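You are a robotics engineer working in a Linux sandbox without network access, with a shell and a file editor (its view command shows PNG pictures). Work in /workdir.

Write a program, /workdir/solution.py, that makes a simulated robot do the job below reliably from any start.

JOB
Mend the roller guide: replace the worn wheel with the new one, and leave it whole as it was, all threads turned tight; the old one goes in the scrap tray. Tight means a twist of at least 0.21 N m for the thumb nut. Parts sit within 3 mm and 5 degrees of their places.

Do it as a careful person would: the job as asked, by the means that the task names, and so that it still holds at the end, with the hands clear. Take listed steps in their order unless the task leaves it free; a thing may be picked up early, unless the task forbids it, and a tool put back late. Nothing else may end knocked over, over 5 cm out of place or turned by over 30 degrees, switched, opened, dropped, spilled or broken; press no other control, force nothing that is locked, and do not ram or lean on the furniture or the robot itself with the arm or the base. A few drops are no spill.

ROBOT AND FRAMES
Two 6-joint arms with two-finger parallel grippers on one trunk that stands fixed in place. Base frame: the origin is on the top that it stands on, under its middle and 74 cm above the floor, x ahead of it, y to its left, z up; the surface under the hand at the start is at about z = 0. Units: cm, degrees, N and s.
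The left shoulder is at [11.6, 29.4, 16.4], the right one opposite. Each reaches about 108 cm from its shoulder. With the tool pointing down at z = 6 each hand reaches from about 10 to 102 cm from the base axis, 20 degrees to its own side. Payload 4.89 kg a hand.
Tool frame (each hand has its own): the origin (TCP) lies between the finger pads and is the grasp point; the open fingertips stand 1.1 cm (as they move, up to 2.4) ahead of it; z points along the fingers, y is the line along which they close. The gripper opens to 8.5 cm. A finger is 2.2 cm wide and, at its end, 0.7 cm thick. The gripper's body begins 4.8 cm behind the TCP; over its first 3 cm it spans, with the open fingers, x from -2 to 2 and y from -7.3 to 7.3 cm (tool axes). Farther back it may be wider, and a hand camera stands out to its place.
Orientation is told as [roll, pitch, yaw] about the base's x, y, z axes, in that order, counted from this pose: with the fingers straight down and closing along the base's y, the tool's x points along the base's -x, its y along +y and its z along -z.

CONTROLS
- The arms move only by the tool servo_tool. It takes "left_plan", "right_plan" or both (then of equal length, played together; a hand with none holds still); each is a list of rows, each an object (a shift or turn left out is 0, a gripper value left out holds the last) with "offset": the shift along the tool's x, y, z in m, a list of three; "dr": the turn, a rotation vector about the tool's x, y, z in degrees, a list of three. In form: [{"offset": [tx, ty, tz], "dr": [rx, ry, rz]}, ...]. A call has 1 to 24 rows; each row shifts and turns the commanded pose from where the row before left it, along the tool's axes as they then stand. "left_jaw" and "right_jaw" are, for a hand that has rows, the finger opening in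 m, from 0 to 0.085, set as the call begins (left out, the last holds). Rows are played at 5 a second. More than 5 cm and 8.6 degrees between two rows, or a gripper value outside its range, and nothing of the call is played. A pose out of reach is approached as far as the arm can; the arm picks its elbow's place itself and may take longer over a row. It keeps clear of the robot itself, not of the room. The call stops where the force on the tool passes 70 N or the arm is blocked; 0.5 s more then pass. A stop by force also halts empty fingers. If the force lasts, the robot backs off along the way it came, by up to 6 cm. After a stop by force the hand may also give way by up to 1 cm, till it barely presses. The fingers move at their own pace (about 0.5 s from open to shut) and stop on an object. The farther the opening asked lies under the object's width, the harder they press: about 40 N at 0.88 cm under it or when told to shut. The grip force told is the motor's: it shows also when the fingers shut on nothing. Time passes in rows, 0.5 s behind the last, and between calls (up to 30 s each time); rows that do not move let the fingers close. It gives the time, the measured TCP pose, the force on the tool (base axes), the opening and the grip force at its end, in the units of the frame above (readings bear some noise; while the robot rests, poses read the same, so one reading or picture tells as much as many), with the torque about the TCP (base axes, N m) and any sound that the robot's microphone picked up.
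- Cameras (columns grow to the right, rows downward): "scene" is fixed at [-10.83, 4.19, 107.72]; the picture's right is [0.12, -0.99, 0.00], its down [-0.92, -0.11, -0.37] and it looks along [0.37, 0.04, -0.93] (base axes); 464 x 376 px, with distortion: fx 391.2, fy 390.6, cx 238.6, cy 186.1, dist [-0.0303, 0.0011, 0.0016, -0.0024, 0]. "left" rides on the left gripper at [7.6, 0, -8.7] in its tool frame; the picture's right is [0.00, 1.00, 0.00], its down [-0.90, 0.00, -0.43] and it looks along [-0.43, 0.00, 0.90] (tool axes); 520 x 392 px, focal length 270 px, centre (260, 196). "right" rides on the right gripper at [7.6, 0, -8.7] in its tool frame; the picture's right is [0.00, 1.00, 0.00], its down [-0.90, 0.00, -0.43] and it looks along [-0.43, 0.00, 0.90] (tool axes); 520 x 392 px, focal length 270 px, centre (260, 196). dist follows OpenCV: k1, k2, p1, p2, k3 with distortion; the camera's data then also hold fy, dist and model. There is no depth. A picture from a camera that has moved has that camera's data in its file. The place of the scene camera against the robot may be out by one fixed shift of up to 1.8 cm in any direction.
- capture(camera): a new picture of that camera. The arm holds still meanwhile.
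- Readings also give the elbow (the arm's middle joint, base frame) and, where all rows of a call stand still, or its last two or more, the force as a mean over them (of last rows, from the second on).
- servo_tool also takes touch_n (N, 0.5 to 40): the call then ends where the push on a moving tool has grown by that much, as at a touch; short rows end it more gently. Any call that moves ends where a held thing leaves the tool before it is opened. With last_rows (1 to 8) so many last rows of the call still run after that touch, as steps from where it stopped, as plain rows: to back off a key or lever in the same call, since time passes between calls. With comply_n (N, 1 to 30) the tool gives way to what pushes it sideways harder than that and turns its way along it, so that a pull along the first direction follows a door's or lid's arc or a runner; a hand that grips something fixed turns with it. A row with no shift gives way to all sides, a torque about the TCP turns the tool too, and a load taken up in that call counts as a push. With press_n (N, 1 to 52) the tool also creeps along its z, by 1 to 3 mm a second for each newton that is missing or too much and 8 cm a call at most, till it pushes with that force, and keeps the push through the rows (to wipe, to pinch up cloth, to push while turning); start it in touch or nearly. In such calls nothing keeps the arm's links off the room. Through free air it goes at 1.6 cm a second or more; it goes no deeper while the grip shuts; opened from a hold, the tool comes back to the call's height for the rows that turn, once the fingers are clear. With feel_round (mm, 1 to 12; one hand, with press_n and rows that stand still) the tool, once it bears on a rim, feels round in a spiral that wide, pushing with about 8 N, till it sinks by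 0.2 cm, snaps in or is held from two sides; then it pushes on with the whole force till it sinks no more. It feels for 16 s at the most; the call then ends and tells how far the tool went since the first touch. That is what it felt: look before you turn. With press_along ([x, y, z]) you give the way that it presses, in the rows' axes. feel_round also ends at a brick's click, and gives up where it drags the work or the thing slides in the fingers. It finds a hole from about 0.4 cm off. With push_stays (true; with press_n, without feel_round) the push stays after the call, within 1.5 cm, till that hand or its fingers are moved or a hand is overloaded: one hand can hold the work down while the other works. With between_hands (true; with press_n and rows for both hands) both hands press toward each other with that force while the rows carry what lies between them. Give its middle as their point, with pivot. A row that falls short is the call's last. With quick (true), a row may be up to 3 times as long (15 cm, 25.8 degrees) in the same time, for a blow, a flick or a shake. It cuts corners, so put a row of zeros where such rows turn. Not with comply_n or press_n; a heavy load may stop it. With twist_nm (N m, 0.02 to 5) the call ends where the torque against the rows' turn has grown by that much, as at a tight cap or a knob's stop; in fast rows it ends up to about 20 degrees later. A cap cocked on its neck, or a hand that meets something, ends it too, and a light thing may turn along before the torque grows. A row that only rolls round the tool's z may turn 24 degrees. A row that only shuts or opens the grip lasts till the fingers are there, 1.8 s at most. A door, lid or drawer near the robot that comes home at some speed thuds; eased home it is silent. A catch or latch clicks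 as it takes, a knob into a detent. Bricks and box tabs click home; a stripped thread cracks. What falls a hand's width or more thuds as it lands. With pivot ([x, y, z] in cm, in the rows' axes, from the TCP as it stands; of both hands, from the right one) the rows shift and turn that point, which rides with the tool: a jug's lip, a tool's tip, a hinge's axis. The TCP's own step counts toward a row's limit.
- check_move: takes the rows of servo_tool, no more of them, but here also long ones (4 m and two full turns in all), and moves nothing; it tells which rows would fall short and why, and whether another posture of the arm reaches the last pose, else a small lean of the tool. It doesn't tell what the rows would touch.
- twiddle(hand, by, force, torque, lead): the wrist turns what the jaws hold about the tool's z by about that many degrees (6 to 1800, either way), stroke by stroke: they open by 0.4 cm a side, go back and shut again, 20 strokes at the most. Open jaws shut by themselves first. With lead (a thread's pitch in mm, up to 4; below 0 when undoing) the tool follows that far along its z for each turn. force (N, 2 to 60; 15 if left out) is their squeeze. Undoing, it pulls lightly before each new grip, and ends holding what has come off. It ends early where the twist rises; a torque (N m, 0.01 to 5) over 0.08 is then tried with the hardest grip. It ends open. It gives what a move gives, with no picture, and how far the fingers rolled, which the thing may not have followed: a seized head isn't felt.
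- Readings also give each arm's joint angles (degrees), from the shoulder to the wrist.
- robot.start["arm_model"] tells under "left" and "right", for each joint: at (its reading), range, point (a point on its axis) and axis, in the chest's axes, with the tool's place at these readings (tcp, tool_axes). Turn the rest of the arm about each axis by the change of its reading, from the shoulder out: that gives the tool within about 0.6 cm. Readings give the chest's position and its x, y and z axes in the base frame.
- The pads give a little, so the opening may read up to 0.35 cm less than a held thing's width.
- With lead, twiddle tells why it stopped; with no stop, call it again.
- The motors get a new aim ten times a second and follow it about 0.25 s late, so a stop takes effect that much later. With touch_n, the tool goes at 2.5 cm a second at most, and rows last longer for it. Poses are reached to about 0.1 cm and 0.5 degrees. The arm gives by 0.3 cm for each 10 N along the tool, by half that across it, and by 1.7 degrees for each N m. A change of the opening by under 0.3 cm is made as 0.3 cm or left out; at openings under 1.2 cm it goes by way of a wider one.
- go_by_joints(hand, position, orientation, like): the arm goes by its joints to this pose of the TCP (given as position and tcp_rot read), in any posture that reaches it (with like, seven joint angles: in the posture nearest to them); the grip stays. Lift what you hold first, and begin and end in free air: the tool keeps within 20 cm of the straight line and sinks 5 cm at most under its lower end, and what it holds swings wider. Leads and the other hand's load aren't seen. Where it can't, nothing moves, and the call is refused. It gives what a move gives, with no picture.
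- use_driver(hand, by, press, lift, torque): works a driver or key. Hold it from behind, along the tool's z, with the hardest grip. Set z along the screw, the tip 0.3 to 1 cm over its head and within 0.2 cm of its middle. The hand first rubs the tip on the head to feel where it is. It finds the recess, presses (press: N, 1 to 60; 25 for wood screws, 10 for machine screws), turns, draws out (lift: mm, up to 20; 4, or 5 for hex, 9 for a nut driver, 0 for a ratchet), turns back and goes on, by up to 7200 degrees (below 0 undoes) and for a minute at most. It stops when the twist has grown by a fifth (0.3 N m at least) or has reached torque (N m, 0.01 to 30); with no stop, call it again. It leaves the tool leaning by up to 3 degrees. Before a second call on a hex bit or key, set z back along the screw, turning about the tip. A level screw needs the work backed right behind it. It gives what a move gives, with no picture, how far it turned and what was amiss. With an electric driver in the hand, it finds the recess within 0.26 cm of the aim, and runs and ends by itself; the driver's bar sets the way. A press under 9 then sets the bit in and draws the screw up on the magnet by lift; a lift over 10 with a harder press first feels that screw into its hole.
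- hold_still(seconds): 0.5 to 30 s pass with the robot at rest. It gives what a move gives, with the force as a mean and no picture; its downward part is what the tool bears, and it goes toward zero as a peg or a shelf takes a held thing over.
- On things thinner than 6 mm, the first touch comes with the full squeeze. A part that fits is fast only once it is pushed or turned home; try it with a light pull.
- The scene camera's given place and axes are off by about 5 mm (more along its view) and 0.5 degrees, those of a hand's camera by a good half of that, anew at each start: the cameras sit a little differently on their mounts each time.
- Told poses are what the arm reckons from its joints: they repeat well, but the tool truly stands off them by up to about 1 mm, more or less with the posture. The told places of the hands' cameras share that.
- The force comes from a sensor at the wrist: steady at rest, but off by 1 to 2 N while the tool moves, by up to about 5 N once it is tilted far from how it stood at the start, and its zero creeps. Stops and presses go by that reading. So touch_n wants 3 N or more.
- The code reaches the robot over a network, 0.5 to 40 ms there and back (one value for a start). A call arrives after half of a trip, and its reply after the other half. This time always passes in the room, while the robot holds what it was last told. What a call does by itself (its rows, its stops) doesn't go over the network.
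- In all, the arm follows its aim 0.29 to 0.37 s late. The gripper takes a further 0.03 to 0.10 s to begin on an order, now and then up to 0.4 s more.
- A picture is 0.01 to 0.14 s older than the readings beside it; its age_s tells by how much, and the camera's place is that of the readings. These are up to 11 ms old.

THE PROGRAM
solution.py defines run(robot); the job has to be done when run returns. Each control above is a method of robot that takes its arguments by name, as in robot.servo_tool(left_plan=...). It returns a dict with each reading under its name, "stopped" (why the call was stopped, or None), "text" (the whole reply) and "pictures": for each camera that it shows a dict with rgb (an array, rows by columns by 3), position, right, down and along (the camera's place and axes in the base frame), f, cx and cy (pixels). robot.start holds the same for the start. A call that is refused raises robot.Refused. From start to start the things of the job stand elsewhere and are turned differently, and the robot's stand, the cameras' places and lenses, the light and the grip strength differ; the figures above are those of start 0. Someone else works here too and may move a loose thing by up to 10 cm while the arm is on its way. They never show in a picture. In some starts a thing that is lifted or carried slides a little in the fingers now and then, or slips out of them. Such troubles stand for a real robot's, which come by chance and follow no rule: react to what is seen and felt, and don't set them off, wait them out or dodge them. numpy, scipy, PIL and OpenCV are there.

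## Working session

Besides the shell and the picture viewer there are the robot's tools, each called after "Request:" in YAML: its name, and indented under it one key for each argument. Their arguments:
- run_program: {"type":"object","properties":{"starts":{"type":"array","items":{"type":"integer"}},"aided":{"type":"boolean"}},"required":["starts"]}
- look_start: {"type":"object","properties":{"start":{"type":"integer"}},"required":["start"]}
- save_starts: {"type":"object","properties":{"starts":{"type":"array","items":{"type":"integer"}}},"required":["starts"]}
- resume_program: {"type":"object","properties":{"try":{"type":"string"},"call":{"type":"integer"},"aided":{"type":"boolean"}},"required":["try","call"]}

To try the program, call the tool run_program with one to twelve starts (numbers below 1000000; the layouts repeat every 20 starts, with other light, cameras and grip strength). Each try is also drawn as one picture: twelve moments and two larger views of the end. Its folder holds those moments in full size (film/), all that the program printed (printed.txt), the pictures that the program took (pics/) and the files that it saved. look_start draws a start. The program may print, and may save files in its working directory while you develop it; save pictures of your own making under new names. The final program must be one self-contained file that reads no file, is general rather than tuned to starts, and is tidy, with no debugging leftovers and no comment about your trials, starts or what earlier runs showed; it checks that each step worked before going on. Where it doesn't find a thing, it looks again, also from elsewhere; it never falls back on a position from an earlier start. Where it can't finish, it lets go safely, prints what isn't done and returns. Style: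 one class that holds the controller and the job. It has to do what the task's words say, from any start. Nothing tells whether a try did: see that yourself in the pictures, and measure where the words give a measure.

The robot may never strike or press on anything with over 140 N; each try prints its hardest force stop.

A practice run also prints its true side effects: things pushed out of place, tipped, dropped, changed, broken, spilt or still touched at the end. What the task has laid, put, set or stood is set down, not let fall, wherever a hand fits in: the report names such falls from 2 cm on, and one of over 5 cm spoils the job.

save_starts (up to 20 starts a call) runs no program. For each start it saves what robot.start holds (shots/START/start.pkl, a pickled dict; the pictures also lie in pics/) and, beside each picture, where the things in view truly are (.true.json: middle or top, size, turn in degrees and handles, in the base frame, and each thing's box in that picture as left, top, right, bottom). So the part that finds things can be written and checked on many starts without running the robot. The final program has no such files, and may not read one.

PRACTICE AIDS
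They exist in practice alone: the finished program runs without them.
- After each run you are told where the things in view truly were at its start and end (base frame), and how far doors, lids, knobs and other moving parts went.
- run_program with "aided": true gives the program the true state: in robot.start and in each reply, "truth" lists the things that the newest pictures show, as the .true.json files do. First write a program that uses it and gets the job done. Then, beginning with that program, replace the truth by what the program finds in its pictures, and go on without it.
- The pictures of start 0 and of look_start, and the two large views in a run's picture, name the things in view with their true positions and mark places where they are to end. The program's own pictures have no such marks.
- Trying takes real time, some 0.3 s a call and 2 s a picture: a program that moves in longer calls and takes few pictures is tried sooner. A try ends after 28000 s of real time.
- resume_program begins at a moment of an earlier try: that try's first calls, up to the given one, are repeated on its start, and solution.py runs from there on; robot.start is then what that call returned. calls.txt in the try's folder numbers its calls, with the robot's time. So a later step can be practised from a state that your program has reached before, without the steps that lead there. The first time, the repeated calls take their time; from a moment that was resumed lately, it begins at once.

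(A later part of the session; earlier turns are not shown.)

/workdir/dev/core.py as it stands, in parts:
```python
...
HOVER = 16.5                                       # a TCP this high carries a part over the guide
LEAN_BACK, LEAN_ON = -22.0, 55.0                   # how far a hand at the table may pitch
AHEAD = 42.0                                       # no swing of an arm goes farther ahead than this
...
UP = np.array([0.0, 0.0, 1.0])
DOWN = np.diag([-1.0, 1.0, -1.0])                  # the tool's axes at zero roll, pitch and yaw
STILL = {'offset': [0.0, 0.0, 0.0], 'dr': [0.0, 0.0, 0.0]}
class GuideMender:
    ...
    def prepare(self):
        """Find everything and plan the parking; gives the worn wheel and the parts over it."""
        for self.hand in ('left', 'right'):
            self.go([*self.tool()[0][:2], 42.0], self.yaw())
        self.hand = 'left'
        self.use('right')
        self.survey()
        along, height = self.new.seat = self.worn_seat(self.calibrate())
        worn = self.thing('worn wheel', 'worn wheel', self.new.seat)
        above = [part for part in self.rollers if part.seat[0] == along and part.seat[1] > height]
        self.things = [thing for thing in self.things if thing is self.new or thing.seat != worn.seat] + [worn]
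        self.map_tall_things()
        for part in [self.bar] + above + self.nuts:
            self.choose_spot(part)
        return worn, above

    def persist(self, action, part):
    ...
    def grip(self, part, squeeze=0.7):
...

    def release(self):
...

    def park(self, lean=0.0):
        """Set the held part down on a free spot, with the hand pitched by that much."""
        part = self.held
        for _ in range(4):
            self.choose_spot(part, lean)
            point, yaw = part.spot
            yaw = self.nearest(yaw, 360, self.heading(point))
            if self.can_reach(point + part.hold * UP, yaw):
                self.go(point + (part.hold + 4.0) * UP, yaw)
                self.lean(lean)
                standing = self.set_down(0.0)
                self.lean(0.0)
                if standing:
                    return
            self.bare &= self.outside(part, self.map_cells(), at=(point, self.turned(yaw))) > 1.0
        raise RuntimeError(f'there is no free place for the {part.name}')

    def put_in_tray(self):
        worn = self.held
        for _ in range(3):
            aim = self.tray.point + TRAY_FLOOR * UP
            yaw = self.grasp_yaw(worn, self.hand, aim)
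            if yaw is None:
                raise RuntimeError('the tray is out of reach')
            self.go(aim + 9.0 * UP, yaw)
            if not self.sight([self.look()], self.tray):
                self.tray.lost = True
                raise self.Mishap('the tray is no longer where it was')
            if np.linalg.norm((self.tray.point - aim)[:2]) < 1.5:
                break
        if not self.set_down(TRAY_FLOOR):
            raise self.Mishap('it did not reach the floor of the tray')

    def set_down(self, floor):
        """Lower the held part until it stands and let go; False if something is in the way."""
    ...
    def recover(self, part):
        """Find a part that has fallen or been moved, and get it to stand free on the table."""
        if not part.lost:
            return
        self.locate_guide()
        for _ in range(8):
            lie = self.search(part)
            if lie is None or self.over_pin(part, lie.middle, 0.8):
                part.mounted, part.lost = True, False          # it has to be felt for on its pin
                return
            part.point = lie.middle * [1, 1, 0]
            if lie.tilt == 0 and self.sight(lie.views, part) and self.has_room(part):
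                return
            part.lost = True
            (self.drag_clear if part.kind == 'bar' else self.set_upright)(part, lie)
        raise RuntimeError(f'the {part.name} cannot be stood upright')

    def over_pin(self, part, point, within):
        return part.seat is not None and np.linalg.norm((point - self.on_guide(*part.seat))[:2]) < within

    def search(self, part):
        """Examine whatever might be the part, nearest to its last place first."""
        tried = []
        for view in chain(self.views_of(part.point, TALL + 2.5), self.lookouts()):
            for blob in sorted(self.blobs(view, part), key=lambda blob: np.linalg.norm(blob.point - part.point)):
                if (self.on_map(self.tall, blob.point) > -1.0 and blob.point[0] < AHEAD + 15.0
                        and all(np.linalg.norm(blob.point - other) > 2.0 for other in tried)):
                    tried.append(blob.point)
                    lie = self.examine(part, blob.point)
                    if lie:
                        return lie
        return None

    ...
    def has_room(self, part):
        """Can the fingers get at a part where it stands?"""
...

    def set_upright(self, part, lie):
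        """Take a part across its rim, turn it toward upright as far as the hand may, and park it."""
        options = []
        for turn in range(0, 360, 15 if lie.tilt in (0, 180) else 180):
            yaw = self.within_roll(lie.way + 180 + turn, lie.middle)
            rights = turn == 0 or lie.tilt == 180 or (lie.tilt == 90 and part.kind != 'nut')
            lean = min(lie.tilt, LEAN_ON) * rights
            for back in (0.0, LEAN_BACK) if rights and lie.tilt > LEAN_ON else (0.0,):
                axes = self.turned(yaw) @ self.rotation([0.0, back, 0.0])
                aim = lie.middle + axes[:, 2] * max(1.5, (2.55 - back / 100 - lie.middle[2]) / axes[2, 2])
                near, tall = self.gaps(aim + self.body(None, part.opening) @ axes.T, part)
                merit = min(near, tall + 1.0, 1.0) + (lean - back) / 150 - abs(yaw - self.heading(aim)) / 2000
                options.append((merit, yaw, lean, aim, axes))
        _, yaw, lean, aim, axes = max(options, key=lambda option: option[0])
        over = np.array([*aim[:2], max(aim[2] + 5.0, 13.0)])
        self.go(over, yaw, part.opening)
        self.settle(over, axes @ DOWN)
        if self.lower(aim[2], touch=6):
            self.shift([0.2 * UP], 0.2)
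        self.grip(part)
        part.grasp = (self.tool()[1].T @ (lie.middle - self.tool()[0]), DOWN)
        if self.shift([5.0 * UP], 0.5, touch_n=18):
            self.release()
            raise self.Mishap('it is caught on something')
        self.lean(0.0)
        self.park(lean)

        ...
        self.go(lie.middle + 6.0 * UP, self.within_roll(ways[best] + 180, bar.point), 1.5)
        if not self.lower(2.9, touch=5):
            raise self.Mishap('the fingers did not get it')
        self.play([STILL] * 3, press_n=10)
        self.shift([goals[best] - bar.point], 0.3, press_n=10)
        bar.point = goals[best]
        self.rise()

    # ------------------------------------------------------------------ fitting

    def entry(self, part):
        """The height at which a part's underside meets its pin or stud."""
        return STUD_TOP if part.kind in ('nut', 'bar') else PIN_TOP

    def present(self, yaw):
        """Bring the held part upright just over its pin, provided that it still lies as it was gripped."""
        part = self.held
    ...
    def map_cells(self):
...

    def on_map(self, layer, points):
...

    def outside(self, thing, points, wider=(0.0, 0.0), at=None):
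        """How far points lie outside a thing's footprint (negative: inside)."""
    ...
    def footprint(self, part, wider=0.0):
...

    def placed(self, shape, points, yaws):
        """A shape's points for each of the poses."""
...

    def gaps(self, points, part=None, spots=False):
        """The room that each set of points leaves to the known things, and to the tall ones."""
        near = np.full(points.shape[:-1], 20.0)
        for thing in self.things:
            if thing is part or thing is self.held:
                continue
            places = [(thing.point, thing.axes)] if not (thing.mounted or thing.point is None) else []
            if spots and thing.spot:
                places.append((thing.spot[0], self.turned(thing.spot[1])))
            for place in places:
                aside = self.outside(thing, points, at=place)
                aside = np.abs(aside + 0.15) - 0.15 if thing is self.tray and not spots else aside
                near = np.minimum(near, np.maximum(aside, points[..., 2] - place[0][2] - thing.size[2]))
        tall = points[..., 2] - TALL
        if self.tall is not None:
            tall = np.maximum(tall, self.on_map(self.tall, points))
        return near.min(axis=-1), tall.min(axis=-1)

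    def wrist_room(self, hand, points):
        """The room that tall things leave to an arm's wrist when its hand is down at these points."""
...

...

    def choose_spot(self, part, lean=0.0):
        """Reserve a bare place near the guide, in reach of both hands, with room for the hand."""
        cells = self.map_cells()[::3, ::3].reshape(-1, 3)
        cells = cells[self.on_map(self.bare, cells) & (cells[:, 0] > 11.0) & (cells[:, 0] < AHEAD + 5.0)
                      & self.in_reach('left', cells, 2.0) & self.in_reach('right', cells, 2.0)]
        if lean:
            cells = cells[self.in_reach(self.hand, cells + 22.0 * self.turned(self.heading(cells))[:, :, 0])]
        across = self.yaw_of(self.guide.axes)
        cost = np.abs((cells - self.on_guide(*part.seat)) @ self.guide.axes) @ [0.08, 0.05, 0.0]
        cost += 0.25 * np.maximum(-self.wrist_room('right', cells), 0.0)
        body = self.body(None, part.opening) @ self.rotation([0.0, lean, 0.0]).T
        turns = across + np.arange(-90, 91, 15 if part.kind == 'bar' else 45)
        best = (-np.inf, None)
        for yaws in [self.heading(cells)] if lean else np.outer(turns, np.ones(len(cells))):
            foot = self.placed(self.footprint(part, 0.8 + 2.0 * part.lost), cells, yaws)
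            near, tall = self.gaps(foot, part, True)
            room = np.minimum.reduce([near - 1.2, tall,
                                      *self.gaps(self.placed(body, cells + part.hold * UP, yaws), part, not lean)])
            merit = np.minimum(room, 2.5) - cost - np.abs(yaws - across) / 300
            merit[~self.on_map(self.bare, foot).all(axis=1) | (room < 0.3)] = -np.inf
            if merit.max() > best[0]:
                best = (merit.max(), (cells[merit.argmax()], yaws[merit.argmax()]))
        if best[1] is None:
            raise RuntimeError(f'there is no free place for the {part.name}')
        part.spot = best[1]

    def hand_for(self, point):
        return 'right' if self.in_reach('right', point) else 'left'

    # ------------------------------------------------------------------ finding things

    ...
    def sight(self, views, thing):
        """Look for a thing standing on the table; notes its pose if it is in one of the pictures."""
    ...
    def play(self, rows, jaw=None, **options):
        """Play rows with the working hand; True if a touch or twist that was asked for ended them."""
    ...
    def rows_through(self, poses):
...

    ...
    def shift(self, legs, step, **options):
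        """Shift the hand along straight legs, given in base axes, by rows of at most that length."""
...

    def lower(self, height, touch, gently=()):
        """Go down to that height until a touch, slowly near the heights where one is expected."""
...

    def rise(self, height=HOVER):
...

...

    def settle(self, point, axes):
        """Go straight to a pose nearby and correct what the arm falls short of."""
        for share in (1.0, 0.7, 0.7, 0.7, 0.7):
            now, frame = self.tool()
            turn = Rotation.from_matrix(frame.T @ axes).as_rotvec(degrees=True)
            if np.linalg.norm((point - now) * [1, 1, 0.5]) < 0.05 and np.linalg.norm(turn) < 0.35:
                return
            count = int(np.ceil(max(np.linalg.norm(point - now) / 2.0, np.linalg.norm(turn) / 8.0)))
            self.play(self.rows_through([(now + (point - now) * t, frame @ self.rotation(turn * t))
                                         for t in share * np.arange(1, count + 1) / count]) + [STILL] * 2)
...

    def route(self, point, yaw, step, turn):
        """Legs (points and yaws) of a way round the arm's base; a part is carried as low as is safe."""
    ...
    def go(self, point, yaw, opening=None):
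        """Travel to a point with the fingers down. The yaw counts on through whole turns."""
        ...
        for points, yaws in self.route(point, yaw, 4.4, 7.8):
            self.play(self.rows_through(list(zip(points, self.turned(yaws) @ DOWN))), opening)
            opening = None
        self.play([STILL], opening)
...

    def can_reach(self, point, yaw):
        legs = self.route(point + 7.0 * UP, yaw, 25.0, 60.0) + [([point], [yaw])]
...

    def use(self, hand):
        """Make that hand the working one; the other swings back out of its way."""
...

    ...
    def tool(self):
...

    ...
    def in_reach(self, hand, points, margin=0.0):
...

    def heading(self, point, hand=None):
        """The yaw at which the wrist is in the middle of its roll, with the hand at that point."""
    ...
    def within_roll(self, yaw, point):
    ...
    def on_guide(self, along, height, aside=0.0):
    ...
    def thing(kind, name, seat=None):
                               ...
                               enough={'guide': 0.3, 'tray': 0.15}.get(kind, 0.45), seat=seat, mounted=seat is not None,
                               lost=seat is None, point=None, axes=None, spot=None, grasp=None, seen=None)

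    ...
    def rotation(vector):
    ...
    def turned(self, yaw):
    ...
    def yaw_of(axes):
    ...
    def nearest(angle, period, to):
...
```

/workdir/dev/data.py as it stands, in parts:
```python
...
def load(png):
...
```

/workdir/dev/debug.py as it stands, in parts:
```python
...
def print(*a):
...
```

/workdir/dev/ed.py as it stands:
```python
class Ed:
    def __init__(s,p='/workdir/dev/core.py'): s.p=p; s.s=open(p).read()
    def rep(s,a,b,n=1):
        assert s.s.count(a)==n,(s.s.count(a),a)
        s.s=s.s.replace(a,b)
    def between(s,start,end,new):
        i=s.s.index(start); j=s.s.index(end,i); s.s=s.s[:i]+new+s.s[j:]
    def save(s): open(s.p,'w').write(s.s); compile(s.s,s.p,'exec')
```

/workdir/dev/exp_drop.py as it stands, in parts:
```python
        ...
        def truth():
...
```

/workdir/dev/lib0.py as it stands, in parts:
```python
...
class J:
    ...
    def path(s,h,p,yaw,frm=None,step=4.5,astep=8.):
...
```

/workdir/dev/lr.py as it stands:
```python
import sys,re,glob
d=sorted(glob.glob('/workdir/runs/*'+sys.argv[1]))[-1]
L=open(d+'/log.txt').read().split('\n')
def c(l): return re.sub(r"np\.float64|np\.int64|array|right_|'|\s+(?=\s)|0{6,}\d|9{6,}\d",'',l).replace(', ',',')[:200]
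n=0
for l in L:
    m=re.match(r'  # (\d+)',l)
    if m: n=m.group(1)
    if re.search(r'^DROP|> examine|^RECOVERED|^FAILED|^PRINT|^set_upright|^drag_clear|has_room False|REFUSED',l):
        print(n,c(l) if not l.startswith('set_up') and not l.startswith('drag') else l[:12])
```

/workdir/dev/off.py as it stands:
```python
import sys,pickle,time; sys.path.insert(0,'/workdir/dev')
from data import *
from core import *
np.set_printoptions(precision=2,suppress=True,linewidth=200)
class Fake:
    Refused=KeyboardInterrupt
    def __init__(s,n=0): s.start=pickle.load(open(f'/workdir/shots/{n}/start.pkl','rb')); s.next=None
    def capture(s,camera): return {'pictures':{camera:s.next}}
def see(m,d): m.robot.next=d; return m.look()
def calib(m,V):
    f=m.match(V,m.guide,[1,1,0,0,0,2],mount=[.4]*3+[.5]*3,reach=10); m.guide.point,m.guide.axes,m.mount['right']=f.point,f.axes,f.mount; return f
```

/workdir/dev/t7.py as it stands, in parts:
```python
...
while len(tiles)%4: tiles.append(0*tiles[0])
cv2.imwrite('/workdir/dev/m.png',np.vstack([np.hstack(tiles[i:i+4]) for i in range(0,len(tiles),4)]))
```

```bash
cd /workdir; python dev/lg.py 013_start4 'REFUSED' -12; python dev/lg.py 013_start14 'REFUSED' -10;  python dev/lg.py 013_start4 '# 92 ' 3;  python dev/lg.py 013_start4 'RECOVERED' -8; python - <<'E'
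import pickle
T=pickle.load(open('/workdir/runs/013_start4/truth.pkl','rb'))
for t in T:
    if 92<t[0]<130: print(t[0],t[1][0].round(0),[(x['centre'],x['tilt']) for x in t[3] if x['name']=='thumb nut'])
E
```

```text
 # 770 1232.6 r 1 [10.97,24.13,17.5] [0.0,-0.2,122.9] F [0.11,0.54,-0.98] T [-0.02,0.03,-0.01] w 8.53 0.1 
 # 771 capture
 # 772 1235.7 r 12 [12.72,32.47,30.97] [0.3,0.1,-147.3] F [0.6,0.2,-0.6] T [0.02,0.11,0.02] w 8.53 0.1 
 # 773 1236.5 r 1 [12.84,32.41,30.57] [-0.2,0.1,-147.4] F [0.2,1.0,-1.1] T [-0.13,0.04,0.0] w 8.53 0.1 
 # 774 1237.4 r 1 [12.85,32.41,30.58] [-0.2,0.1,-147.4] F [0.17,0.81,-0.87] T [-0.11,0.04,-0.01] w 8.53 0.1 
 # 775 capture
 # 776 1238.3 r 1 [12.86,32.42,30.95] [-0.2,0.1,-147.4] F [-0.3,0.1,-0.7] T [-0.03,-0.03,0.01] w 8.53 0.1 
 # 777 1243.8 r 24 [2.69,25.9,17.55] [0.0,0.3,33.0] F [0.2,0.3,-1.0] T [0.02,0.06,0.0] w 8.53 0.0 
 # 778 1244.6 r 1 [2.72,25.92,17.53] [0.0,0.3,33.1] F [0.28,0.38,-1.16] T [-0.01,0.06,0.0] w 8.53 0.0 
 # 779 capture
 # 780 1245.7 r 2 [2.69,25.9,26.02] [-0.1,-0.2,33.1] F [0.0,0.5,-1.3] T [-0.03,0.0,-0.02] w 8.53 0.1 
 # 781 1248.5 r 12 [4.26,33.12,30.99] [-0.2,-0.1,-44.8] F [0.3,0.0,-0.7] T [0.04,0.06,-0.02] w 8.53 0.0 
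 # 782 servo_tool REFUSED row 1 steps farther than a row can; nothing moved
Traceback (most recent call last):
Traceback (most recent call last):
DROP thumb nut 1 2.6
locate_guide 
 # 119 213.0 r 1 [24.07,24.07,39.89] [-0.2,0.2,89.9] F [0.93,-0.25,0.42] T [0.05,0.13,0.0] w 8.53 0.1 
 # 120 capture
 # 121 215.9 r 11 [41.93,-15.12,39.89] [0.1,-0.5,89.9] F [0.0,-0.3,0.1] T [0.04,-0.02,-0.01] w 8.53 0.0 
 # 122 216.8 r 1 [41.95,-15.06,39.89] [0.1,-0.2,89.9] F [0.29,-0.32,0.09] T [0.07,0.04,-0.01] w 8.53 0.1 
 # 123 capture
 # 124 219.9 r 12 [39.95,18.06,39.9] [-0.1,-0.2,0.2] F [0.3,0.0,-0.3] T [0.03,0.03,0.01] w 8.53 0.1 
 # 125 220.7 r 1 [39.97,18.02,39.89] [0.1,-0.1,0.3] F [0.16,-0.05,-0.1] T [0.03,0.02,0.01] w 8.53 0.1 
 # 126 capture
RECOVERED thumb nut 1 mounted 220.7
set_aside thumb nut 1 
95 [27.  5. 21.] [([26.5, 18.2, 10.6], 0), ([6.4, 1.4, 1.3], 53)]
98 [ 24. -15.  30.] [([26.5, 18.2, 10.6], 0), ([6.4, 1.4, 1.3], 53)]
101 [30. -9. 30.] [([26.5, 18.2, 10.6], 0), ([6.4, 1.4, 1.3], 53)]
104 [18. -8. 30.] [([26.5, 18.2, 10.6], 0), ([6.4, 1.4, 1.3], 53)]
107 [24. -3. 30.] [([26.5, 18.2, 10.6], 0), ([6.4, 1.4, 1.3], 53)]
110 [33.  5. 40.] [([26.5, 18.2, 10.6], 0), ([6.4, 1.4, 1.3], 53)]
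113 [28.  5. 40.] [([26.5, 18.2, 10.6], 0), ([6.4, 1.4, 1.3], 53)]
117 [ 30. -22.  40.] [([26.5, 18.2, 10.6], 0), ([6.4, 1.4, 1.3], 53)]
120 [24. 24. 40.] [([26.5, 18.2, 10.6], 0), ([6.4, 1.4, 1.3], 53)]
123 [ 42. -15.  40.] [([26.5, 18.2, 10.6], 0), ([6.4, 1.4, 1.3], 53)]
126 [40. 18. 40.] [([26.5, 18.2, 10.6], 0), ([6.4, 1.4, 1.3], 53)]
129 [26.  5. 21.] [([26.5, 18.2, 10.6], 0), ([6.4, 1.4, 1.3], 53)]
```

```bash
cd /workdir; for s in 9 12 13 14; do echo == $s; python dev/lr.py 013_start$s | grep -v -e 'None TRUE \[\]' -e set_upright | sed 's/\[[^]]*\] ((/((/' | cut -c1-130 | awk '!s[$2 $3 $4 $5 $6 $7 $8 $9 $10]++' | grep -B1 -e PRINT -e FAILED| head -24; done
```

```text
== 9
116  > examine thumb nut 1 (([21.04,-8.29,0.42]),180,0,3) TRUE [([21.1,-8.4,1.2],180,19.0)]
124 FAILED thumb nut 1 there is no free place for the thumb nut 1
--
214  > examine thumb nut 2 (([15.39,19.02,0.28]),180,0,4) TRUE [([15.5,19.0,1.2],180,-64.0)]
226 FAILED thumb nut 2 there is no free place for the thumb nut 2
--
419  > examine upper wheel (([19.55,3.95,1.71]),0,0,4) TRUE [([19.6,4.0,1.1],180,-135.0)]
424 FAILED upper wheel there is no free place for the upper wheel
== 12
112  > examine thumb nut 1 (([ 13.48,-11.57,0.39]),180,0,3) TRUE [([13.5,-11.7,1.2],180,-36.0)]
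118 PRINT With the thumb nut 1: the fingers did not get it.
--
286  > examine thumb nut 1 (([ 13.46,-11.51,0.37]),180,0,3) TRUE [([13.5,-11.7,1.2],180,-36.0)]
295 FAILED thumb nut 1 too many mishaps with the thumb nut 1
--
371  > examine thumb nut 2 (([27.92,14.29,0.52]),180,0,4) TRUE [([27.8,14.1,1.2],180,0.0)]
381 FAILED thumb nut 2 there is no free place for the thumb nut 2
--
611  > examine tie bar (([11.75,-0.79,1. ]),0,178.9053497314453,2) TRUE []
620 FAILED tie bar the tie bar cannot be stood upright
--
705  > examine upper wheel (([41.52,11.74,2.63]),53,180,4) TRUE [([41.4,11.6,2.5],51,-148.0)]
713 FAILED upper wheel there is no free place for the upper wheel
--
811  > examine spacer [18.65 0.19 0. ] None TRUE [([19.3,0.2,5.0],0,-137.0)]
875 PRINT With the spacer: the hand does not get to its place.
--
1072 RECOVERED spacer mounted 1720.2
1083 PRINT With the spacer: the fingers met something.
--
1144  > examine worn wheel (([29.83,0.49,-0.51]),53,210,4) TRUE []
1153 FAILED worn wheel there is no free place for the worn wheel
== 13
415  > examine thumb nut 2 (([ 29.4 ,-27.48,1.84]),90,180,3) TRUE [([29.9,-27.5,1.5],90,93.0)]
421 PRINT With the thumb nut 2: the fingers did not get it.
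--
586  > examine thumb nut 2 (([ 29.4 ,-27.49,1.77]),90,180,3) TRUE [([29.9,-27.5,1.5],90,93.0)]
600 FAILED thumb nut 2 too many mishaps with the thumb nut 2
--
905  > examine spacer (([31.05,4.08,1.1 ]),90,280,3) TRUE [([31.1,4.0,0.9],0,139.0)]
913 PRINT With the spacer: the fingers did not get it.
--
966  > examine spacer (([31.06,4.55,1.09]),0,0,3) TRUE [([31.2,4.5,0.9],0,140.0)]
973 PRINT With the spacer: it slipped out of the fingers.
--
1564  > examine spacer (([30.83,5.45,0.85]),90,270,3) TRUE [([30.9,5.3,0.9],0,141.0)]
1576 FAILED spacer too many mishaps with the spacer
== 14
217 RECOVERED thumb nut 1 mounted 349.4
229 PRINT With the thumb nut 1: the fingers met something.
--
1114  > examine thumb nut 2 (([18.66,25.76,0.43]),180,0,4) TRUE [([18.8,25.7,1.2],180,-147.0)]
1123 PRINT With the thumb nut 2: the fingers did not get it.
--
1517  > examine tie bar (([28.5 ,9.98,1. ]),0,179.57728576660156,2) TRUE []
1520 PRINT With the tie bar: the arm stopped (stopped in row 3 (right hand): the force on the tool passed its limit at 85 N (the r
```

```bash
cd /workdir; python dev/lg.py 013_start12 '# 112 ' 11 | cut -c1-150;  python dev/lg.py 013_start13 '# 415 ' 11| cut -c1-150; python dev/lg.py 013_start14 '# 1114 ' 14| cut -c1-150; python dev/lg.py 013_start14 '# 1517 ' 8| cut -c1-200; python dev/lg.py 013_start7 '# 169 ' 10| cut -c1-150; python dev/lg.py 013_start5 '# 109 ' 12| cut -c1-150; python - <<'E'
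import pickle
s=pickle.load(open('/workdir/shots/0/start.pkl','rb'))
print(s['arm_model']['right']['range'])
E
```

```text
 # 112 capture
 > resting_pose (0,0,(0.04354609422544439))
 > examine thumb nut 1 [ 13.55 -12.25 0. ] (array([ 13.48,-11.57,0.39]),180,0,3) TRUE [([13.5,-11.7,1.2],180,-36.0)]
set_upright thumb nut 1 view 
 # 113 201.4 r 17 {jaw: 0.046} [12.82,-12.2,15.95] [-0.2,-0.4,44.9] F [0.1,0.0,-1.0] T [0.01,0.02,-0.02] w 4.65 0.0 
 # 114 202.2 r 1 [12.72,-12.26,13.03] [0.2,0.0,44.9] F [0.2,0.0,-0.2] T [0.0,0.03,-0.01] w 4.65 0.1 
 # 115 203.1 r 1 [12.75,-12.26,13.02] [0.2,0.0,44.9] F [0.29,-0.07,-0.54] T [0.02,0.07,0.0] w 4.65 0.1 
 # 116 204.7 r 5 [12.8,-12.27,12.94] [-0.2,-21.8,45.0] F [0.23,0.43,-0.14] T [-0.06,-0.04,-0.03] w 4.65 0.2 
 # 117 207.2 r 21 {touch_n: 6} [12.82,-12.25,9.33] [-0.2,-21.7,45.0] F [0.5,0.4,0.0] T [-0.06,0.04,0.01] w 4.65 0.1 
 # 118 208.2 r 1 {jaw: (0.024)} [12.81,-12.25,9.33] [-0.2,-21.7,45.0] F [0.49,0.39,0.01] T [-0.04,0.04,0.01] w 2.44 0.1 
PRINT With the thumb nut 1: the fingers did not get it.
 # 415 capture
 > resting_pose (90,0,(0.027781786981694773))
 > examine thumb nut 2 [ 29.37 -27.44 0. ] (array([ 29.4 ,-27.48,1.84]),90,180,3) TRUE [([29.9,-27.5,1.5],90,93.0)]
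set_upright thumb nut 2 view 
 # 416 661.1 r 17 {jaw: 0.046} [28.85,-27.47,13.06] [0.0,-0.2,0.0] F [0.4,0.3,0.2] T [-0.03,0.06,0.0] w 4.65 0.0 
 # 417 662.0 r 1 [28.86,-27.46,13.07] [-0.1,-0.2,-0.2] F [0.38,0.53,0.07] T [-0.05,0.04,0.01] w 4.65 0.1 
 # 418 663.6 r 5 [28.81,-27.5,13.08] [0.0,-21.8,0.1] F [0.07,-0.42,0.69] T [0.11,0.0,0.02] w 4.65 0.0 
 # 419 664.8 r 3 [28.81,-27.49,12.96] [0.0,-21.8,0.1] F [0.06,-0.1,0.58] T [0.06,-0.01,0.02] w 4.65 0.0 
 # 420 666.0 r 20 {touch_n: 6} [28.88,-27.51,12.23] [0.0,-21.8,0.1] F [-0.4,-0.2,1.5] T [0.08,-0.01,0.03] w 4.65 0.1 
 # 421 667.0 r 1 {jaw: (0.024)} [28.88,-27.51,12.22] [0.0,-21.8,0.1] F [-0.06,-0.24,1.19] T [0.09,0.04,0.03] w 2.44 0.0 
PRINT With the thumb nut 2: the fingers did not get it.
 # 1114 capture
 > resting_pose (0,0,(0.039256915236419526))
 > examine thumb nut 2 [19.04 25.17 0. ] (array([18.66,25.76,0.43]),180,0,4) TRUE [([18.8,25.7,1.2],180,-147.0)]
set_upright thumb nut 2 view 
 # 1115 1724.9 r 13 {jaw: 0.046} [17.76,25.31,13.01] [-0.1,0.2,29.9] F [0.3,-1.8,0.5] T [0.25,0.06,-0.01] w 4.64 0.0 
 # 1116 1725.7 r 1 [17.76,25.32,13.05] [-0.1,0.2,29.8] F [0.26,-1.63,0.54] T [0.24,0.1,0.0] w 4.64 0.1 
 # 1117 1727.4 r 5 [17.92,25.24,13.01] [0.3,-22.0,30.2] F [2.2,-1.82,0.44] T [0.26,0.32,0.12] w 4.64 0.0 
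 # 1118 1728.7 r 3 [17.83,25.35,12.98] [0.0,-22.1,30.0] F [2.02,-2.17,0.1] T [0.25,0.32,0.13] w 4.64 0.0 
 # 1119 1729.9 r 3 [17.83,25.35,12.99] [0.0,-22.1,30.0] F [1.99,-2.29,0.15] T [0.29,0.32,0.14] w 4.64 0.0 
 # 1120 1731.2 r 3 [17.82,25.19,12.97] [0.0,-22.1,30.0] F [1.69,-2.33,0.23] T [0.29,0.28,0.12] w 4.64 0.0 
 # 1121 1732.4 r 3 [17.82,25.32,12.97] [0.0,-22.1,30.0] F [1.47,-2.04,0.25] T [0.27,0.23,0.12] w 4.64 0.1 
 # 1122 1737.3 r 21 {touch_n: 6} [17.84,25.28,2.85] [0.0,-22.1,30.0] F [1.9,-1.9,-0.1] T [0.24,0.26,0.12] w 4.64 0.0 
 # 1123 1738.3 r 1 {jaw: (0.024)} [17.85,25.29,2.85] [-0.2,-21.7,30.0] F [1.91,-2.08,0.27] T [0.21,0.32,0.12] w 2.44 0.0 
PRINT With the thumb nut 2: the fingers did not get it.
 # 1517 capture
 > examine tie bar [28.6 9.92 0. ] (array([28.5 ,9.98,1. ]),0,179.57728576660156,2) TRUE []
 > match tie bar [28.19 9.63 0. ] [ 0. 0. 89.6] 0.4
 > match tie bar [ 9.34 -19.71 0. ] [ 0. 0. 48.16] 0.13
 > match tie bar [ 1.25 33.27 0. ] [ 0. 0. 150.69] 0.09
 > match tie bar [28.09 9.54 0. ] [ 0. 0. 89.93] 0.46
 > match tie bar [28.19 9.63 0. ] [ 0. 0. 89.6] 0.4
 > match tie bar [28.09 10.54 0. ] [ 0. 0. 89.95] 0.46
 # 169 capture
 > resting_pose (90,50,(0.0340037428407814))
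 > examine thumb nut 1 [ 10.56 -15.53 0. ] (array([ 10.56,-15.58,1.67]),90,230,2) TRUE [([11.1,-15.0,1.5],90,142.0)]
set_upright thumb nut 1 view 
 # 170 298.0 r 18 {jaw: 0.046} [10.25,-16.04,12.99] [-0.1,-0.3,49.7] F [-0.8,-0.1,0.3] T [0.01,-0.09,0.01] w 4.64 0.1 
 # 171 298.9 r 1 [10.23,-16.03,12.98] [-0.1,-0.2,49.7] F [-0.52,-0.33,0.55] T [0.06,-0.01,0.0] w 4.64 0.1 
 # 172 300.6 r 5 [10.22,-16.02,13.01] [-0.1,-21.8,50.2] F [-0.25,0.45,-0.11] T [-0.05,-0.06,-0.02] w 4.64 0.0 
 # 173 301.6 r 20 {touch_n: 6} [10.23,-16.02,12.75] [-0.1,-21.8,50.2] F [0.5,0.4,0.3] T [-0.04,0.05,0.01] w 4.64 0.0 
 # 174 302.7 r 1 {jaw: (0.024)} [10.23,-16.02,12.74] [-0.1,-21.8,50.2] F [0.11,0.69,0.07] T [-0.05,0.02,0.0] w 2.44 0.1 
PRINT With the thumb nut 1: the fingers did not get it.
 # 109 capture
 > resting_pose (90,190,(0.04514215079347663))
 > examine thumb nut 1 [19.41 -7.22 0. ] (array([19.32,-7.2 ,1.76]),90,190,4) TRUE [([19.8,-7.1,1.5],90,102.0)]
set_upright thumb nut 1 view 
 # 110 189.3 r 13 {jaw: 0.046} [18.82,-7.35,15.96] [0.2,0.1,10.3] F [0.1,0.7,0.1] T [-0.1,0.01,0.04] w 4.61 0.0 
 # 111 190.1 r 1 [18.72,-7.31,13.05] [0.1,0.2,9.8] F [0.3,0.3,0.2] T [-0.04,0.03,0.04] w 4.61 0.0 
 # 112 190.9 r 1 [18.73,-7.31,13.05] [0.2,0.1,9.7] F [0.41,0.08,0.06] T [0.0,0.05,0.05] w 4.61 0.1 
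 # 113 192.6 r 5 [18.8,-7.28,12.98] [-0.3,-22.1,10.1] F [0.71,-0.42,0.66] T [0.07,0.09,0.07] w 4.61 0.1 
 # 114 194.3 r 20 {touch_n: 6} [18.78,-7.24,11.08] [-0.1,-22.1,10.1] F [-0.1,-0.3,1.4] T [0.04,0.1,0.09] w 4.61 0.5 STOP 
 # 115 195.2 r 1 [18.81,-7.29,11.3] [-0.3,-22.0,10.1] F [0.4,-0.6,0.6] T [0.09,0.07,0.1] w 4.61 0.1 
 # 116 196.2 r 1 {jaw: (0.024)} [18.81,-7.3,11.3] [-0.3,-22.0,10.1] F [0.3,-0.22,0.53] T [0.05,0.03,0.08] w 2.4 0.0 
PRINT With the thumb nut 1: the fingers did not get it.
[[-170.0, 170.0], [-95.0, 112.0], [0.0, 0.0], [2.0, 164.0], [-66.0, 273.0], [-170.0, 170.0], [-175.0, 175.0]]
```

```bash
cd /workdir; python dev/lr.py 013_start14 | awk '$1>1110 && $1<1530' | cut -c1-170; python dev/lg.py 013_start14 '# 1517 ' 30| grep -v match | cut -c1-200 | head; python dev/lg.py 013_start0 '# 118 ' 26| cut -c1-150; python dev/lg.py 013_start0 'check ' 1
```

```text
1114  > examine thumb nut 2 [19.04 25.17 0. ] (([18.66,25.76,0.43]),180,0,4) TRUE [([18.8,25.7,1.2],180,-147.0)]
1114 set_upright 
1123 PRINT With the thumb nut 2: the fingers did not get it.
1147  > examine thumb nut 2 [24.72 30.73 0. ] (([24.71,31.29,0.36]),180,0,4) TRUE [([24.8,31.2,1.2],180,-149.0)]
1147 set_upright 
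1185  > examine thumb nut 2 [ 44.96 -20.16 0. ] (([ 44.7 ,-20.24,1.85]),90,190,4) TRUE [([45.4,-20.2,1.5],90,-79.0)]
1185 set_upright 
1229  > examine thumb nut 2 [ 45.12 -20.06 0. ] (([ 44.94,-20.21,1.74]),0,0,4) TRUE [([45.1,-20.2,1.2],0,-158.0)]
1229 RECOVERED thumb nut 2 (([ 45.03,-20.22,0. ]),[([45.1,-20.2,1.2],0,-158.0)]) 1902.5
1250 DROP thumb nut 2 -3.4
1273  > examine thumb nut 2 [43.01 14.24 0. ] (([43.2 ,14.16,1.15]),180,180,4) TRUE [([42.9,14.2,1.7],154,170.0)]
1273 set_upright 
1314  > examine thumb nut 2 [ 44.24 -20.58 0. ] (([ 44.43,-20.24,0.33]),180,0,4) TRUE [([44.5,-20.3,1.2],180,-178.0)]
1314 set_upright 
1351  > examine thumb nut 2 [ 44.7 -20.21 0. ] (([ 44.46,-20.31,1.87]),90,190,4) TRUE [([45.1,-20.2,1.5],90,101.0)]
1351 set_upright 
1389  > examine thumb nut 2 [ 45.18 -20.15 0. ] (([ 45.08,-20.22,1.8 ]),0,0,4) TRUE [([45.2,-20.3,1.2],0,22.0)]
1389 RECOVERED thumb nut 2 (([ 45.11,-20.24,0. ]),[([45.2,-20.3,1.2],0,22.0)]) 2138.7
1406 DROP tie bar 4.5
1425  > examine tie bar [20.81 10.15 0. ] (([20.95,9.97,1. ]),0,183.0936427116394,3) TRUE [([20.8,9.9,0.6],0,-87.0)]
1425  > has_room False
1425 drag_clear t
1449  > examine tie bar [16.04 9.96 0. ] (([16.2 ,9.75,1. ]),0,185.01208019256592,3) TRUE [([16.1,9.7,0.6],0,-85.0)]
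1449  > has_room False
1449 drag_clear t
1474  > examine tie bar [11.28 9.56 0. ] (([11.29,9.58,1. ]),0,184.98056650161743,2) TRUE [([11.4,9.4,0.6],0,-85.0)]
1474 RECOVERED tie bar (([11.34,9.45,0. ]),[([11.4,9.4,0.6],0,-85.0)]) 2264.8
1493 DROP tie bar 4.3
1517  > examine tie bar [28.6 9.92 0. ] (([28.5 ,9.98,1. ]),0,179.57728576660156,2) TRUE []
1517  > has_room False
1517 drag_clear t
1520 PRINT With the tie bar: the arm stopped (stopped in row 3 (right hand): the force on the tool passed its limit at 85 N (the readings are from after the stop); the co
 # 1517 capture
 > examine tie bar [28.6 9.92 0. ] (array([28.5 ,9.98,1. ]),0,179.57728576660156,2) TRUE []
 > sight tie bar True [28.09 10.54 0. ] 89.95
 > has_room False
drag_clear tie bar view 
 # 1518 2327.5 r 24 {jaw: 0.015} [28.26,11.74,16.0] [-0.3,-0.2,102.6] F [1.5,-1.9,-0.7] T [0.28,0.23,0.03] w 1.44 0.1 
 # 1519 2330.2 r 10 {jaw: 0.015} [28.43,10.02,15.98] [-0.3,0.3,179.4] F [1.5,-1.8,0.5] T [0.27,0.22,0.02] w 1.44 0.1 
 # 1520 2331.5 r 3 [28.61,10.09,10.57] [0.2,-0.3,179.7] F [0.1,-2.8,4.9] T [0.14,0.18,0.03] w 1.44 0.0 STOP [stops so far: 1,the hardest at 85 N,stopped in row 3 (right hand): the force on the tool pa
PRINT With the tie bar: the arm stopped (stopped in row 3 (right hand): the force on the tool passed its limit at 85 N (the readings are from after the stop); the commanded pose is now the measured on
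back_off 
 # 118 capture
 > resting_pose (0,0,(0.07359103313501797))
 > examine thumb nut 1 [37.43 7. 0. ] (array([37.81,7.62,0.08]),180,0,4) TRUE [([37.7,7.6,1.2],180,65.0)]
set_upright thumb nut 1 view 
 # 119 202.5 r 20 {jaw: 0.046} [37.34,6.64,12.98] [0.2,-0.1,59.8] F [-0.9,0.1,-0.1] T [-0.02,-0.12,0.01] w 4.62 0.1 
 # 120 203.3 r 1 [37.35,6.64,12.99] [0.2,-0.1,59.7] F [-0.78,0.06,0.04] T [-0.01,-0.15,0.0] w 4.62 0.1 
 # 121 205.0 r 5 [37.23,6.71,12.98] [-0.2,-22.0,60.3] F [1.85,-0.23,-0.77] T [0.11,0.31,0.1] w 4.62 0.1 
 # 122 206.3 r 3 [37.22,6.71,12.98] [-0.2,-22.0,60.3] F [1.97,-0.39,-1.38] T [0.09,0.26,0.09] w 4.62 0.0 
 # 123 207.5 r 3 [37.27,6.62,13.0] [-0.2,-22.0,59.8] F [1.69,-0.65,-1.72] T [0.12,0.21,0.08] w 4.62 0.0 
 # 124 208.8 r 3 [37.25,6.72,12.97] [0.1,-22.4,60.2] F [1.58,-0.35,-1.42] T [0.12,0.18,0.07] w 4.62 0.1 
 # 125 210.1 r 3 [37.26,6.63,12.96] [-0.2,-22.0,59.8] F [1.46,-0.22,-1.27] T [0.05,0.19,0.05] w 4.62 0.1 
 # 126 214.9 r 21 {touch_n: 6} [37.31,6.65,2.85] [-0.2,-22.0,59.8] F [1.3,-0.6,-0.8] T [0.09,0.17,0.08] w 4.62 0.0 
 # 127 216.0 r 1 {jaw: (0.024)} [37.31,6.65,2.85] [0.2,-21.7,59.6] F [1.05,-0.19,-0.32] T [0.05,0.13,0.04] w 3.11 23.5 
 # 128 218.6 r 10 {touch_n: 18} [37.29,6.6,7.76] [0.2,-21.7,59.6] F [1.2,-0.2,-1.3] T [0.07,0.17,0.05] w 3.11 23.9 
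 # 129 220.3 r 5 [37.3,6.65,7.75] [-0.1,-0.2,59.7] F [0.07,-0.57,-0.8] T [0.03,0.06,0.0] w 3.11 23.1 
 # 130 221.6 r 3 [37.3,6.65,7.76] [-0.1,-0.2,59.7] F [0.4,-0.18,-0.82] T [0.04,0.02,0.0] w 3.11 23.6 
 # 131 222.8 r 3 [37.31,6.55,7.75] [-0.1,-0.2,59.7] F [-0.18,-0.16,-0.82] T [0.04,-0.03,0.01] w 3.11 23.8 
 # 132 224.1 r 3 [37.23,6.56,7.72] [0.0,0.5,59.7] F [0.04,-0.32,-0.65] T [0.04,0.04,0.01] w 3.11 23.7 
 # 133 225.3 r 3 [37.32,6.63,7.84] [-0.1,-0.2,59.7] F [-0.53,-0.58,-0.22] T [0.08,-0.07,0.0] w 3.11 23.9 
park 55.0 
 > choose_spot thumb nut 1 (array([ 43.,-23.,0.]),(8.338898641167154))
 # 134 check every row is in reach
 # 135 226.3 r 1 [37.3,6.64,9.46] [0.3,0.1,59.7] F [-0.5,-0.6,-0.9] T [0.07,-0.07,-0.01] w 3.11 23.8 
 # 136 228.5 r 8 [42.89,-23.1,7.24] [0.0,-0.3,8.0] F [-0.9,-0.4,0.3] T [0.03,-0.14,0.01] w 3.11 23.8 
 # 137 229.4 r 1 [42.89,-23.05,7.19] [-0.1,-0.3,8.1] F [-0.57,-0.44,0.37] T [0.05,-0.04,-0.01] w 3.11 24.0 
 # 138 231.8 r 9 [42.92,-22.99,7.21] [0.0,55.2,8.3] F [-3.7,-1.79,1.31] T [0.15,-0.33,-0.13] w 3.11 23.5 
 # 134 check every row is in reach
```

```bash
cd /workdir; cp dev/core.py dev/core_v3.py; cat > /tmp/e1.py <<'E'
import sys; sys.path.insert(0,'/workdir/dev')
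from ed import Ed
e=Ed()
e.rep('''        for part in [self.bar] + above + self.nuts:
            self.choose_spot(part)
''','''        for part in [self.bar] + above + self.nuts:
            if not self.choose_spot(part):
                raise RuntimeError(f'there is no free place for the {part.name}')
''')
e.between('''    def park(self, lean=0.0):''','''    def put_in_tray''','''    def park(self, lean=0.0):
        """Set the held part down on a free spot, with the hand pitched by that much if there is room."""
        part = self.held
        for _ in range(10):
            if not self.choose_spot(part, lean):
                lean = max(lean - 20.0, 0.0)
                continue
            point, yaw = part.spot
            yaw = self.nearest(yaw, 360, self.heading(point))
            if self.can_reach(point + part.hold * UP, yaw, lean):
                self.go(point + (part.hold + 4.0) * UP, yaw)
                self.lean(lean)
                standing = self.set_down(0.0)
                self.lean(0.0)
                if standing:
                    return
            self.bare &= self.outside(part, self.map_cells(), at=(point, self.turned(yaw))) > 1.0
        raise RuntimeError(f'there is no free place for the {part.name}')

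''')
e.between('''        for _ in range(8):
            lie = self.search(part)''','''    def over_pin''','''        for attempt in range(8):
            lie = self.search(part)
            if lie is None or self.over_pin(part, lie.middle, 0.8):
                part.mounted, part.lost = True, False          # it has to be felt for on its pin
                return
            part.point = lie.middle * [1, 1, 0]
            if lie.tilt == 0 and self.sight(lie.views, part) and (attempt > 2 or self.has_room(part)):
                return
            part.lost = True
            if part.kind == 'bar' or not self.set_upright(part, lie):
                self.drag_clear(part, lie)
        raise RuntimeError(f'the {part.name} cannot be stood upright')

''')
e.rep('''blob.point[0] < AHEAD + 15.0''','''0.0 < blob.point[0] < AHEAD + 15.0''')
e.between('''    def set_upright(self, part, lie):''','''    # ------------------------------------------------------------------ fitting''','''    def rim_grasps(self, part, lie):
        """The untried ways to take a fallen part across its rim, the best first."""
        grasps = []
        for turn in range(0, 360, 15 if lie.tilt in (0, 180) else 180):
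            yaw = self.within_roll(lie.way + 180 + turn, lie.middle)
            rights = turn == 0 or lie.tilt == 180 or (lie.tilt == 90 and part.kind != 'nut')
            lean = min(lie.tilt, LEAN_ON) * rights
            for back in (0.0, LEAN_BACK) if rights and lie.tilt == 180 else (0.0,):
                axes = self.turned(yaw) @ self.rotation([0.0, back, 0.0])
                aim = lie.middle + axes[:, 2] * max(1.5, (2.5 - back / 100 - lie.middle[2]) / axes[2, 2])
                near, tall = self.gaps(aim + self.body(None, part.opening) @ axes.T, part)
                tried = any(np.linalg.norm(aim - at) < 1.5 and abs(yaw - angle) < 40 for at, angle in part.tried)
                if near > -0.8 and not tried:
                    merit = min(near, tall + 1.0, 1.0) + (lean - back) / 150 - abs(yaw - self.heading(aim)) / 2000
                    grasps.append((merit, aim, yaw, back, lean))
        return [grasp[1:] for grasp in sorted(grasps, key=lambda grasp: -grasp[0])]

    def set_upright(self, part, lie):
        """Pick up a fallen part, turn it toward upright and park it; False if the hand cannot get at it."""
        grasp = next((grasp for grasp in self.rim_grasps(part, lie) if self.can_reach(*grasp[:3])), None)
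        if grasp is None:
            return False
        aim, yaw, back, lean = grasp
        part.tried.append((aim, yaw))
        self.go([*aim[:2], HOVER], yaw, part.opening)
        self.lean(back)
        if self.lower(aim[2], touch=6):
            self.shift([0.2 * UP], 0.2)
        self.grip(part)
        part.grasp, part.tried = (self.tool()[1].T @ (lie.middle - self.tool()[0]), DOWN), []
        if self.shift([5.0 * UP], 0.5, touch_n=18):
            self.release()
            raise self.Mishap('it is caught on something')
        self.lean(0.0)
        self.park(lean)
        return True

    def drag_clear(self, part, lie):
        """Press on a part with the shut fingers and draw it sideways into the open."""
        ways = (lie.way if part.kind == 'bar' else self.yaw_of(self.guide.axes) + 90) + np.array([0, 180])
        goals = part.point + 5.0 * self.turned(ways)[:, :, 0]
        best = np.minimum(*self.gaps(self.placed(self.footprint(part), goals, ways + 90), part)).argmax()
        self.go([*part.point[:2], HOVER], self.within_roll(ways[best] + 180, part.point), 1.5)
        if not self.lower(2.9, touch=5):
            raise self.Mishap('the fingers did not get it')
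        press = 10 if part.kind == 'bar' else 4
        self.play([STILL] * 3, press_n=press)
        self.shift([goals[best] - part.point], 0.3, press_n=press)
        part.point = goals[best]
        self.rise()

''')
e.between('''    def choose_spot(self, part, lean=0.0):''','''    def hand_for''','''    def choose_spot(self, part, lean=0.0):
        """Reserve a bare place near the guide that both hands reach and have room at; False if there is none."""
        cells = self.map_cells()[::3, ::3].reshape(-1, 3)
        cells = cells[self.on_map(self.bare, cells) & (cells[:, 0] > 11.0) & (cells[:, 0] < AHEAD + 5.0)]
        if lean:
            wrists = cells + 0.4 * lean * self.turned(self.heading(cells))[:, :, 0]
            cells = cells[self.in_reach(self.hand, cells, 2.0) & self.in_reach(self.hand, wrists)]
        else:
            cells = cells[self.in_reach('left', cells, 2.0) & self.in_reach('right', cells, 2.0)]
        across = self.yaw_of(self.guide.axes)
        cost = np.abs((cells - self.on_guide(*part.seat)) @ self.guide.axes) @ [0.08, 0.05, 0.0]
        cost += 0.25 * np.maximum(-self.wrist_room('right', cells), 0.0)
        body = self.body(None, part.opening) @ self.rotation([0.0, lean, 0.0]).T
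        turns = across + np.arange(-90, 91, 15 if part.kind == 'bar' else 45)
        best = (-np.inf, None)
        for yaws in [self.heading(cells)] if lean else np.outer(turns, np.ones(len(cells))):
            foot, hand = self.placed(self.footprint(part, 0.8), cells, yaws), self.placed(body, cells, yaws)
            rooms = []
            for spots in (False, True):
                near, tall = self.gaps(foot, part, spots)
                rooms.append(np.minimum.reduce([near - 1.2, tall, *self.gaps(hand + part.hold * UP, part, spots)]))
            merit = np.minimum(rooms[1], 2.5 + 2.0 * part.lost) - 5.0 * (rooms[1] < 0.3) - cost
            merit -= np.abs(yaws - across) / 300
            merit[~self.on_map(self.bare, foot).all(axis=1) | (rooms[0] < 0.3)] = -np.inf
            if merit.max(initial=-np.inf) > best[0]:
                best = (merit.max(), (cells[merit.argmax()], yaws[merit.argmax()]))
        part.spot = best[1]
        return part.spot is not None

''')
e.rep('''                aside = np.abs(aside + 0.15) - 0.15 if thing is self.tray and not spots else aside
''','''                if thing is self.tray and not (spots or part and part is self.held):
                    aside = np.abs(aside + 0.15) - 0.15        # the hand may go down between its walls
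''')
e.between('''    def settle(self, point, axes):''','''    def route(''','''    def straight(self, point, axes, step, share=1.0):
        """Poses on the straight way to a pose, or on that share of the way."""
        now, frame = self.tool()
        turn = Rotation.from_matrix(frame.T @ axes).as_rotvec(degrees=True)
        count = int(max(np.linalg.norm(point - now) / step, np.linalg.norm(turn) / 8.4)) + 1
        return [(now + (point - now) * t, frame @ self.rotation(turn * t))
                for t in share * np.arange(1, count + 1) / count]

    def settle(self, point, axes):
        """Go straight to a pose nearby and correct what the arm falls short of."""
        for share in (1.0, 0.7, 0.7, 0.7, 0.7):
            now, frame = self.tool()
            if (np.linalg.norm((point - now) * [1, 1, 0.5]) < 0.05
                    and Rotation.from_matrix(frame.T @ axes).magnitude() < np.radians(0.35)):
                return
            self.play(self.rows_through(self.straight(point, axes, 2.0, share)) + [STILL] * 2)
        if np.linalg.norm(point - self.tool()[0]) > 0.3:
            raise self.Mishap('the hand does not get to its place')

''')
e.rep('''            self.play(self.rows_through(list(zip(points, self.turned(yaws) @ DOWN))), opening)
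''','''            first, *rest = zip(points, self.turned(yaws) @ DOWN)
            self.play(self.rows_through(self.straight(*first, 4.9) + rest), opening)
''')
e.between('''    def can_reach(self, point, yaw):''','''    def use(self''','''    def can_reach(self, point, yaw, pitch=0.0):
        legs = self.route(point + 7.0 * UP, yaw, 25.0, 60.0)
        poses = [(p, self.turned(a) @ DOWN) for points, yaws in legs for p, a in zip(points, yaws)]
        poses += [(point + z * UP, self.turned(yaw) @ self.rotation([0.0, pitch, 0.0]) @ DOWN) for z in (7.0, 0.0)]
        reply = self.robot.check_move(**{f'{self.hand}_plan': self.rows_through(poses)})
        return 'every row is in reach' in reply['text']

''')
e.rep('''point=None, axes=None, spot=None, grasp=None, seen=None)''','''point=None, axes=None, spot=None, grasp=None, seen=None, tried=[])''')
e.save()
E
python /tmp/e1.py; cat dev/t7.py; grep -n "gaps(" dev/core.py
```

```text
from off import *
import cv2
tiles=[]
for s in S8:
    m=GuideMender(Fake(s)); P=pics(f'008_start{s}')
    wanted=[m.guide,m.tray,m.new]
    for d in P:
        if d['position'][2]>38:
            v=see(m,d); wanted=[t for t in wanted if not m.sight([v],t)]
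        else: see(m,d)
    if wanted: print(s,'missing',[t.name for t in wanted]); continue
    above=m.rollers[3:5]
    m.map_tall_things(); out=[]
    t0=time.time()
    img=np.dstack([m.bare*120+40]*3).astype(np.uint8); img[m.tall<0]=(0,0,160)
    img=cv2.resize(img,None,fx=2,fy=2,interpolation=0)
    def px(p): q=(np.array(p)[...,:2]-MAP_CORNER)/MAP_CELL*2; return np.int32(q[...,::-1])
    def box(t,p,a,c):
        l,w=t.size[:2]/2; Q=np.array([[l,w,0],[l,-w,0],[-l,-w,0],[-l,w,0]])@a.T+p
        cv2.polylines(img,[px(Q)],True,c,1)
    for t in (m.guide,m.tray,m.new): box(t,t.point,t.axes,(255,255,255))
    for p in [m.bar]+above+m.nuts:
        try:
            m.choose_spot(p); box(p,p.spot[0],m.turned(p.spot[1]),(0,255,255))
            out.append('%s(%.0f,%.0f)w%.0f'%(p.kind,*p.spot[0][:2],m.wrist_room('right',p.spot[0][None])[0]))
        except RuntimeError as e: out.append(str(e))
    m.new.seat=(0,1.9); m.nuts[0].lost=True; m.nuts[0].point=np.array([0,0,0.]); m.choose_spot(m.nuts[0],55.0); out.append(('lean',m.nuts[0].spot[0][:2],round(m.nuts[0].spot[1])))
    print(s,m.new.point[:2],m.tray.point[:2],round(m.yaw_of(m.tray.axes)),m.guide.point[:2],round(m.yaw_of(m.guide.axes)),out,round(time.time()-t0,1))
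    img=img[::-1,::-1].copy(); cv2.putText(img,str(s),(5,20),0,0.7,(255,255,0),2); tiles.append(img[60:340,40:480] if 0 else img[50:380,50:470])
    cv2.putText(tiles[-1],str(s),(5,20),0,0.7,(255,255,0),2)
while len(tiles)%4: tiles.append(0*tiles[0])
cv2.imwrite('/workdir/dev/m.png',np.vstack([np.hstack(tiles[i:i+4]) for i in range(0,len(tiles),4)]))
379:        return self.gaps(hands, part)[0].max() > 0.2 and self.gaps(part.point[None], part)[0] > part.size[1] / 2
391:                near, tall = self.gaps(aim + self.body(None, part.opening) @ axes.T, part)
422:        best = np.minimum(*self.gaps(self.placed(self.footprint(part), goals, ways + 90), part)).argmax()
609:    def gaps(self, points, part=None, spots=False):
644:        near, tall = self.gaps(self.placed(self.body(None, part.opening), [aim] * len(yaws), yaws), part)
668:                near, tall = self.gaps(foot, part, spots)
669:                rooms.append(np.minimum.reduce([near - 1.2, tall, *self.gaps(hand + part.hold * UP, part, spots)]))
706:            if self.gaps(self.placed(self.body(None, 8.5), [at], [yaw]))[1][0] < 1.0:
1085:        margin = min(1.5, self.gaps(self.placed(shape, [start, point], ends[:, 3]))[1].min() - 0.6)
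1088:            near, tall = self.gaps(sweep + z * UP)
```

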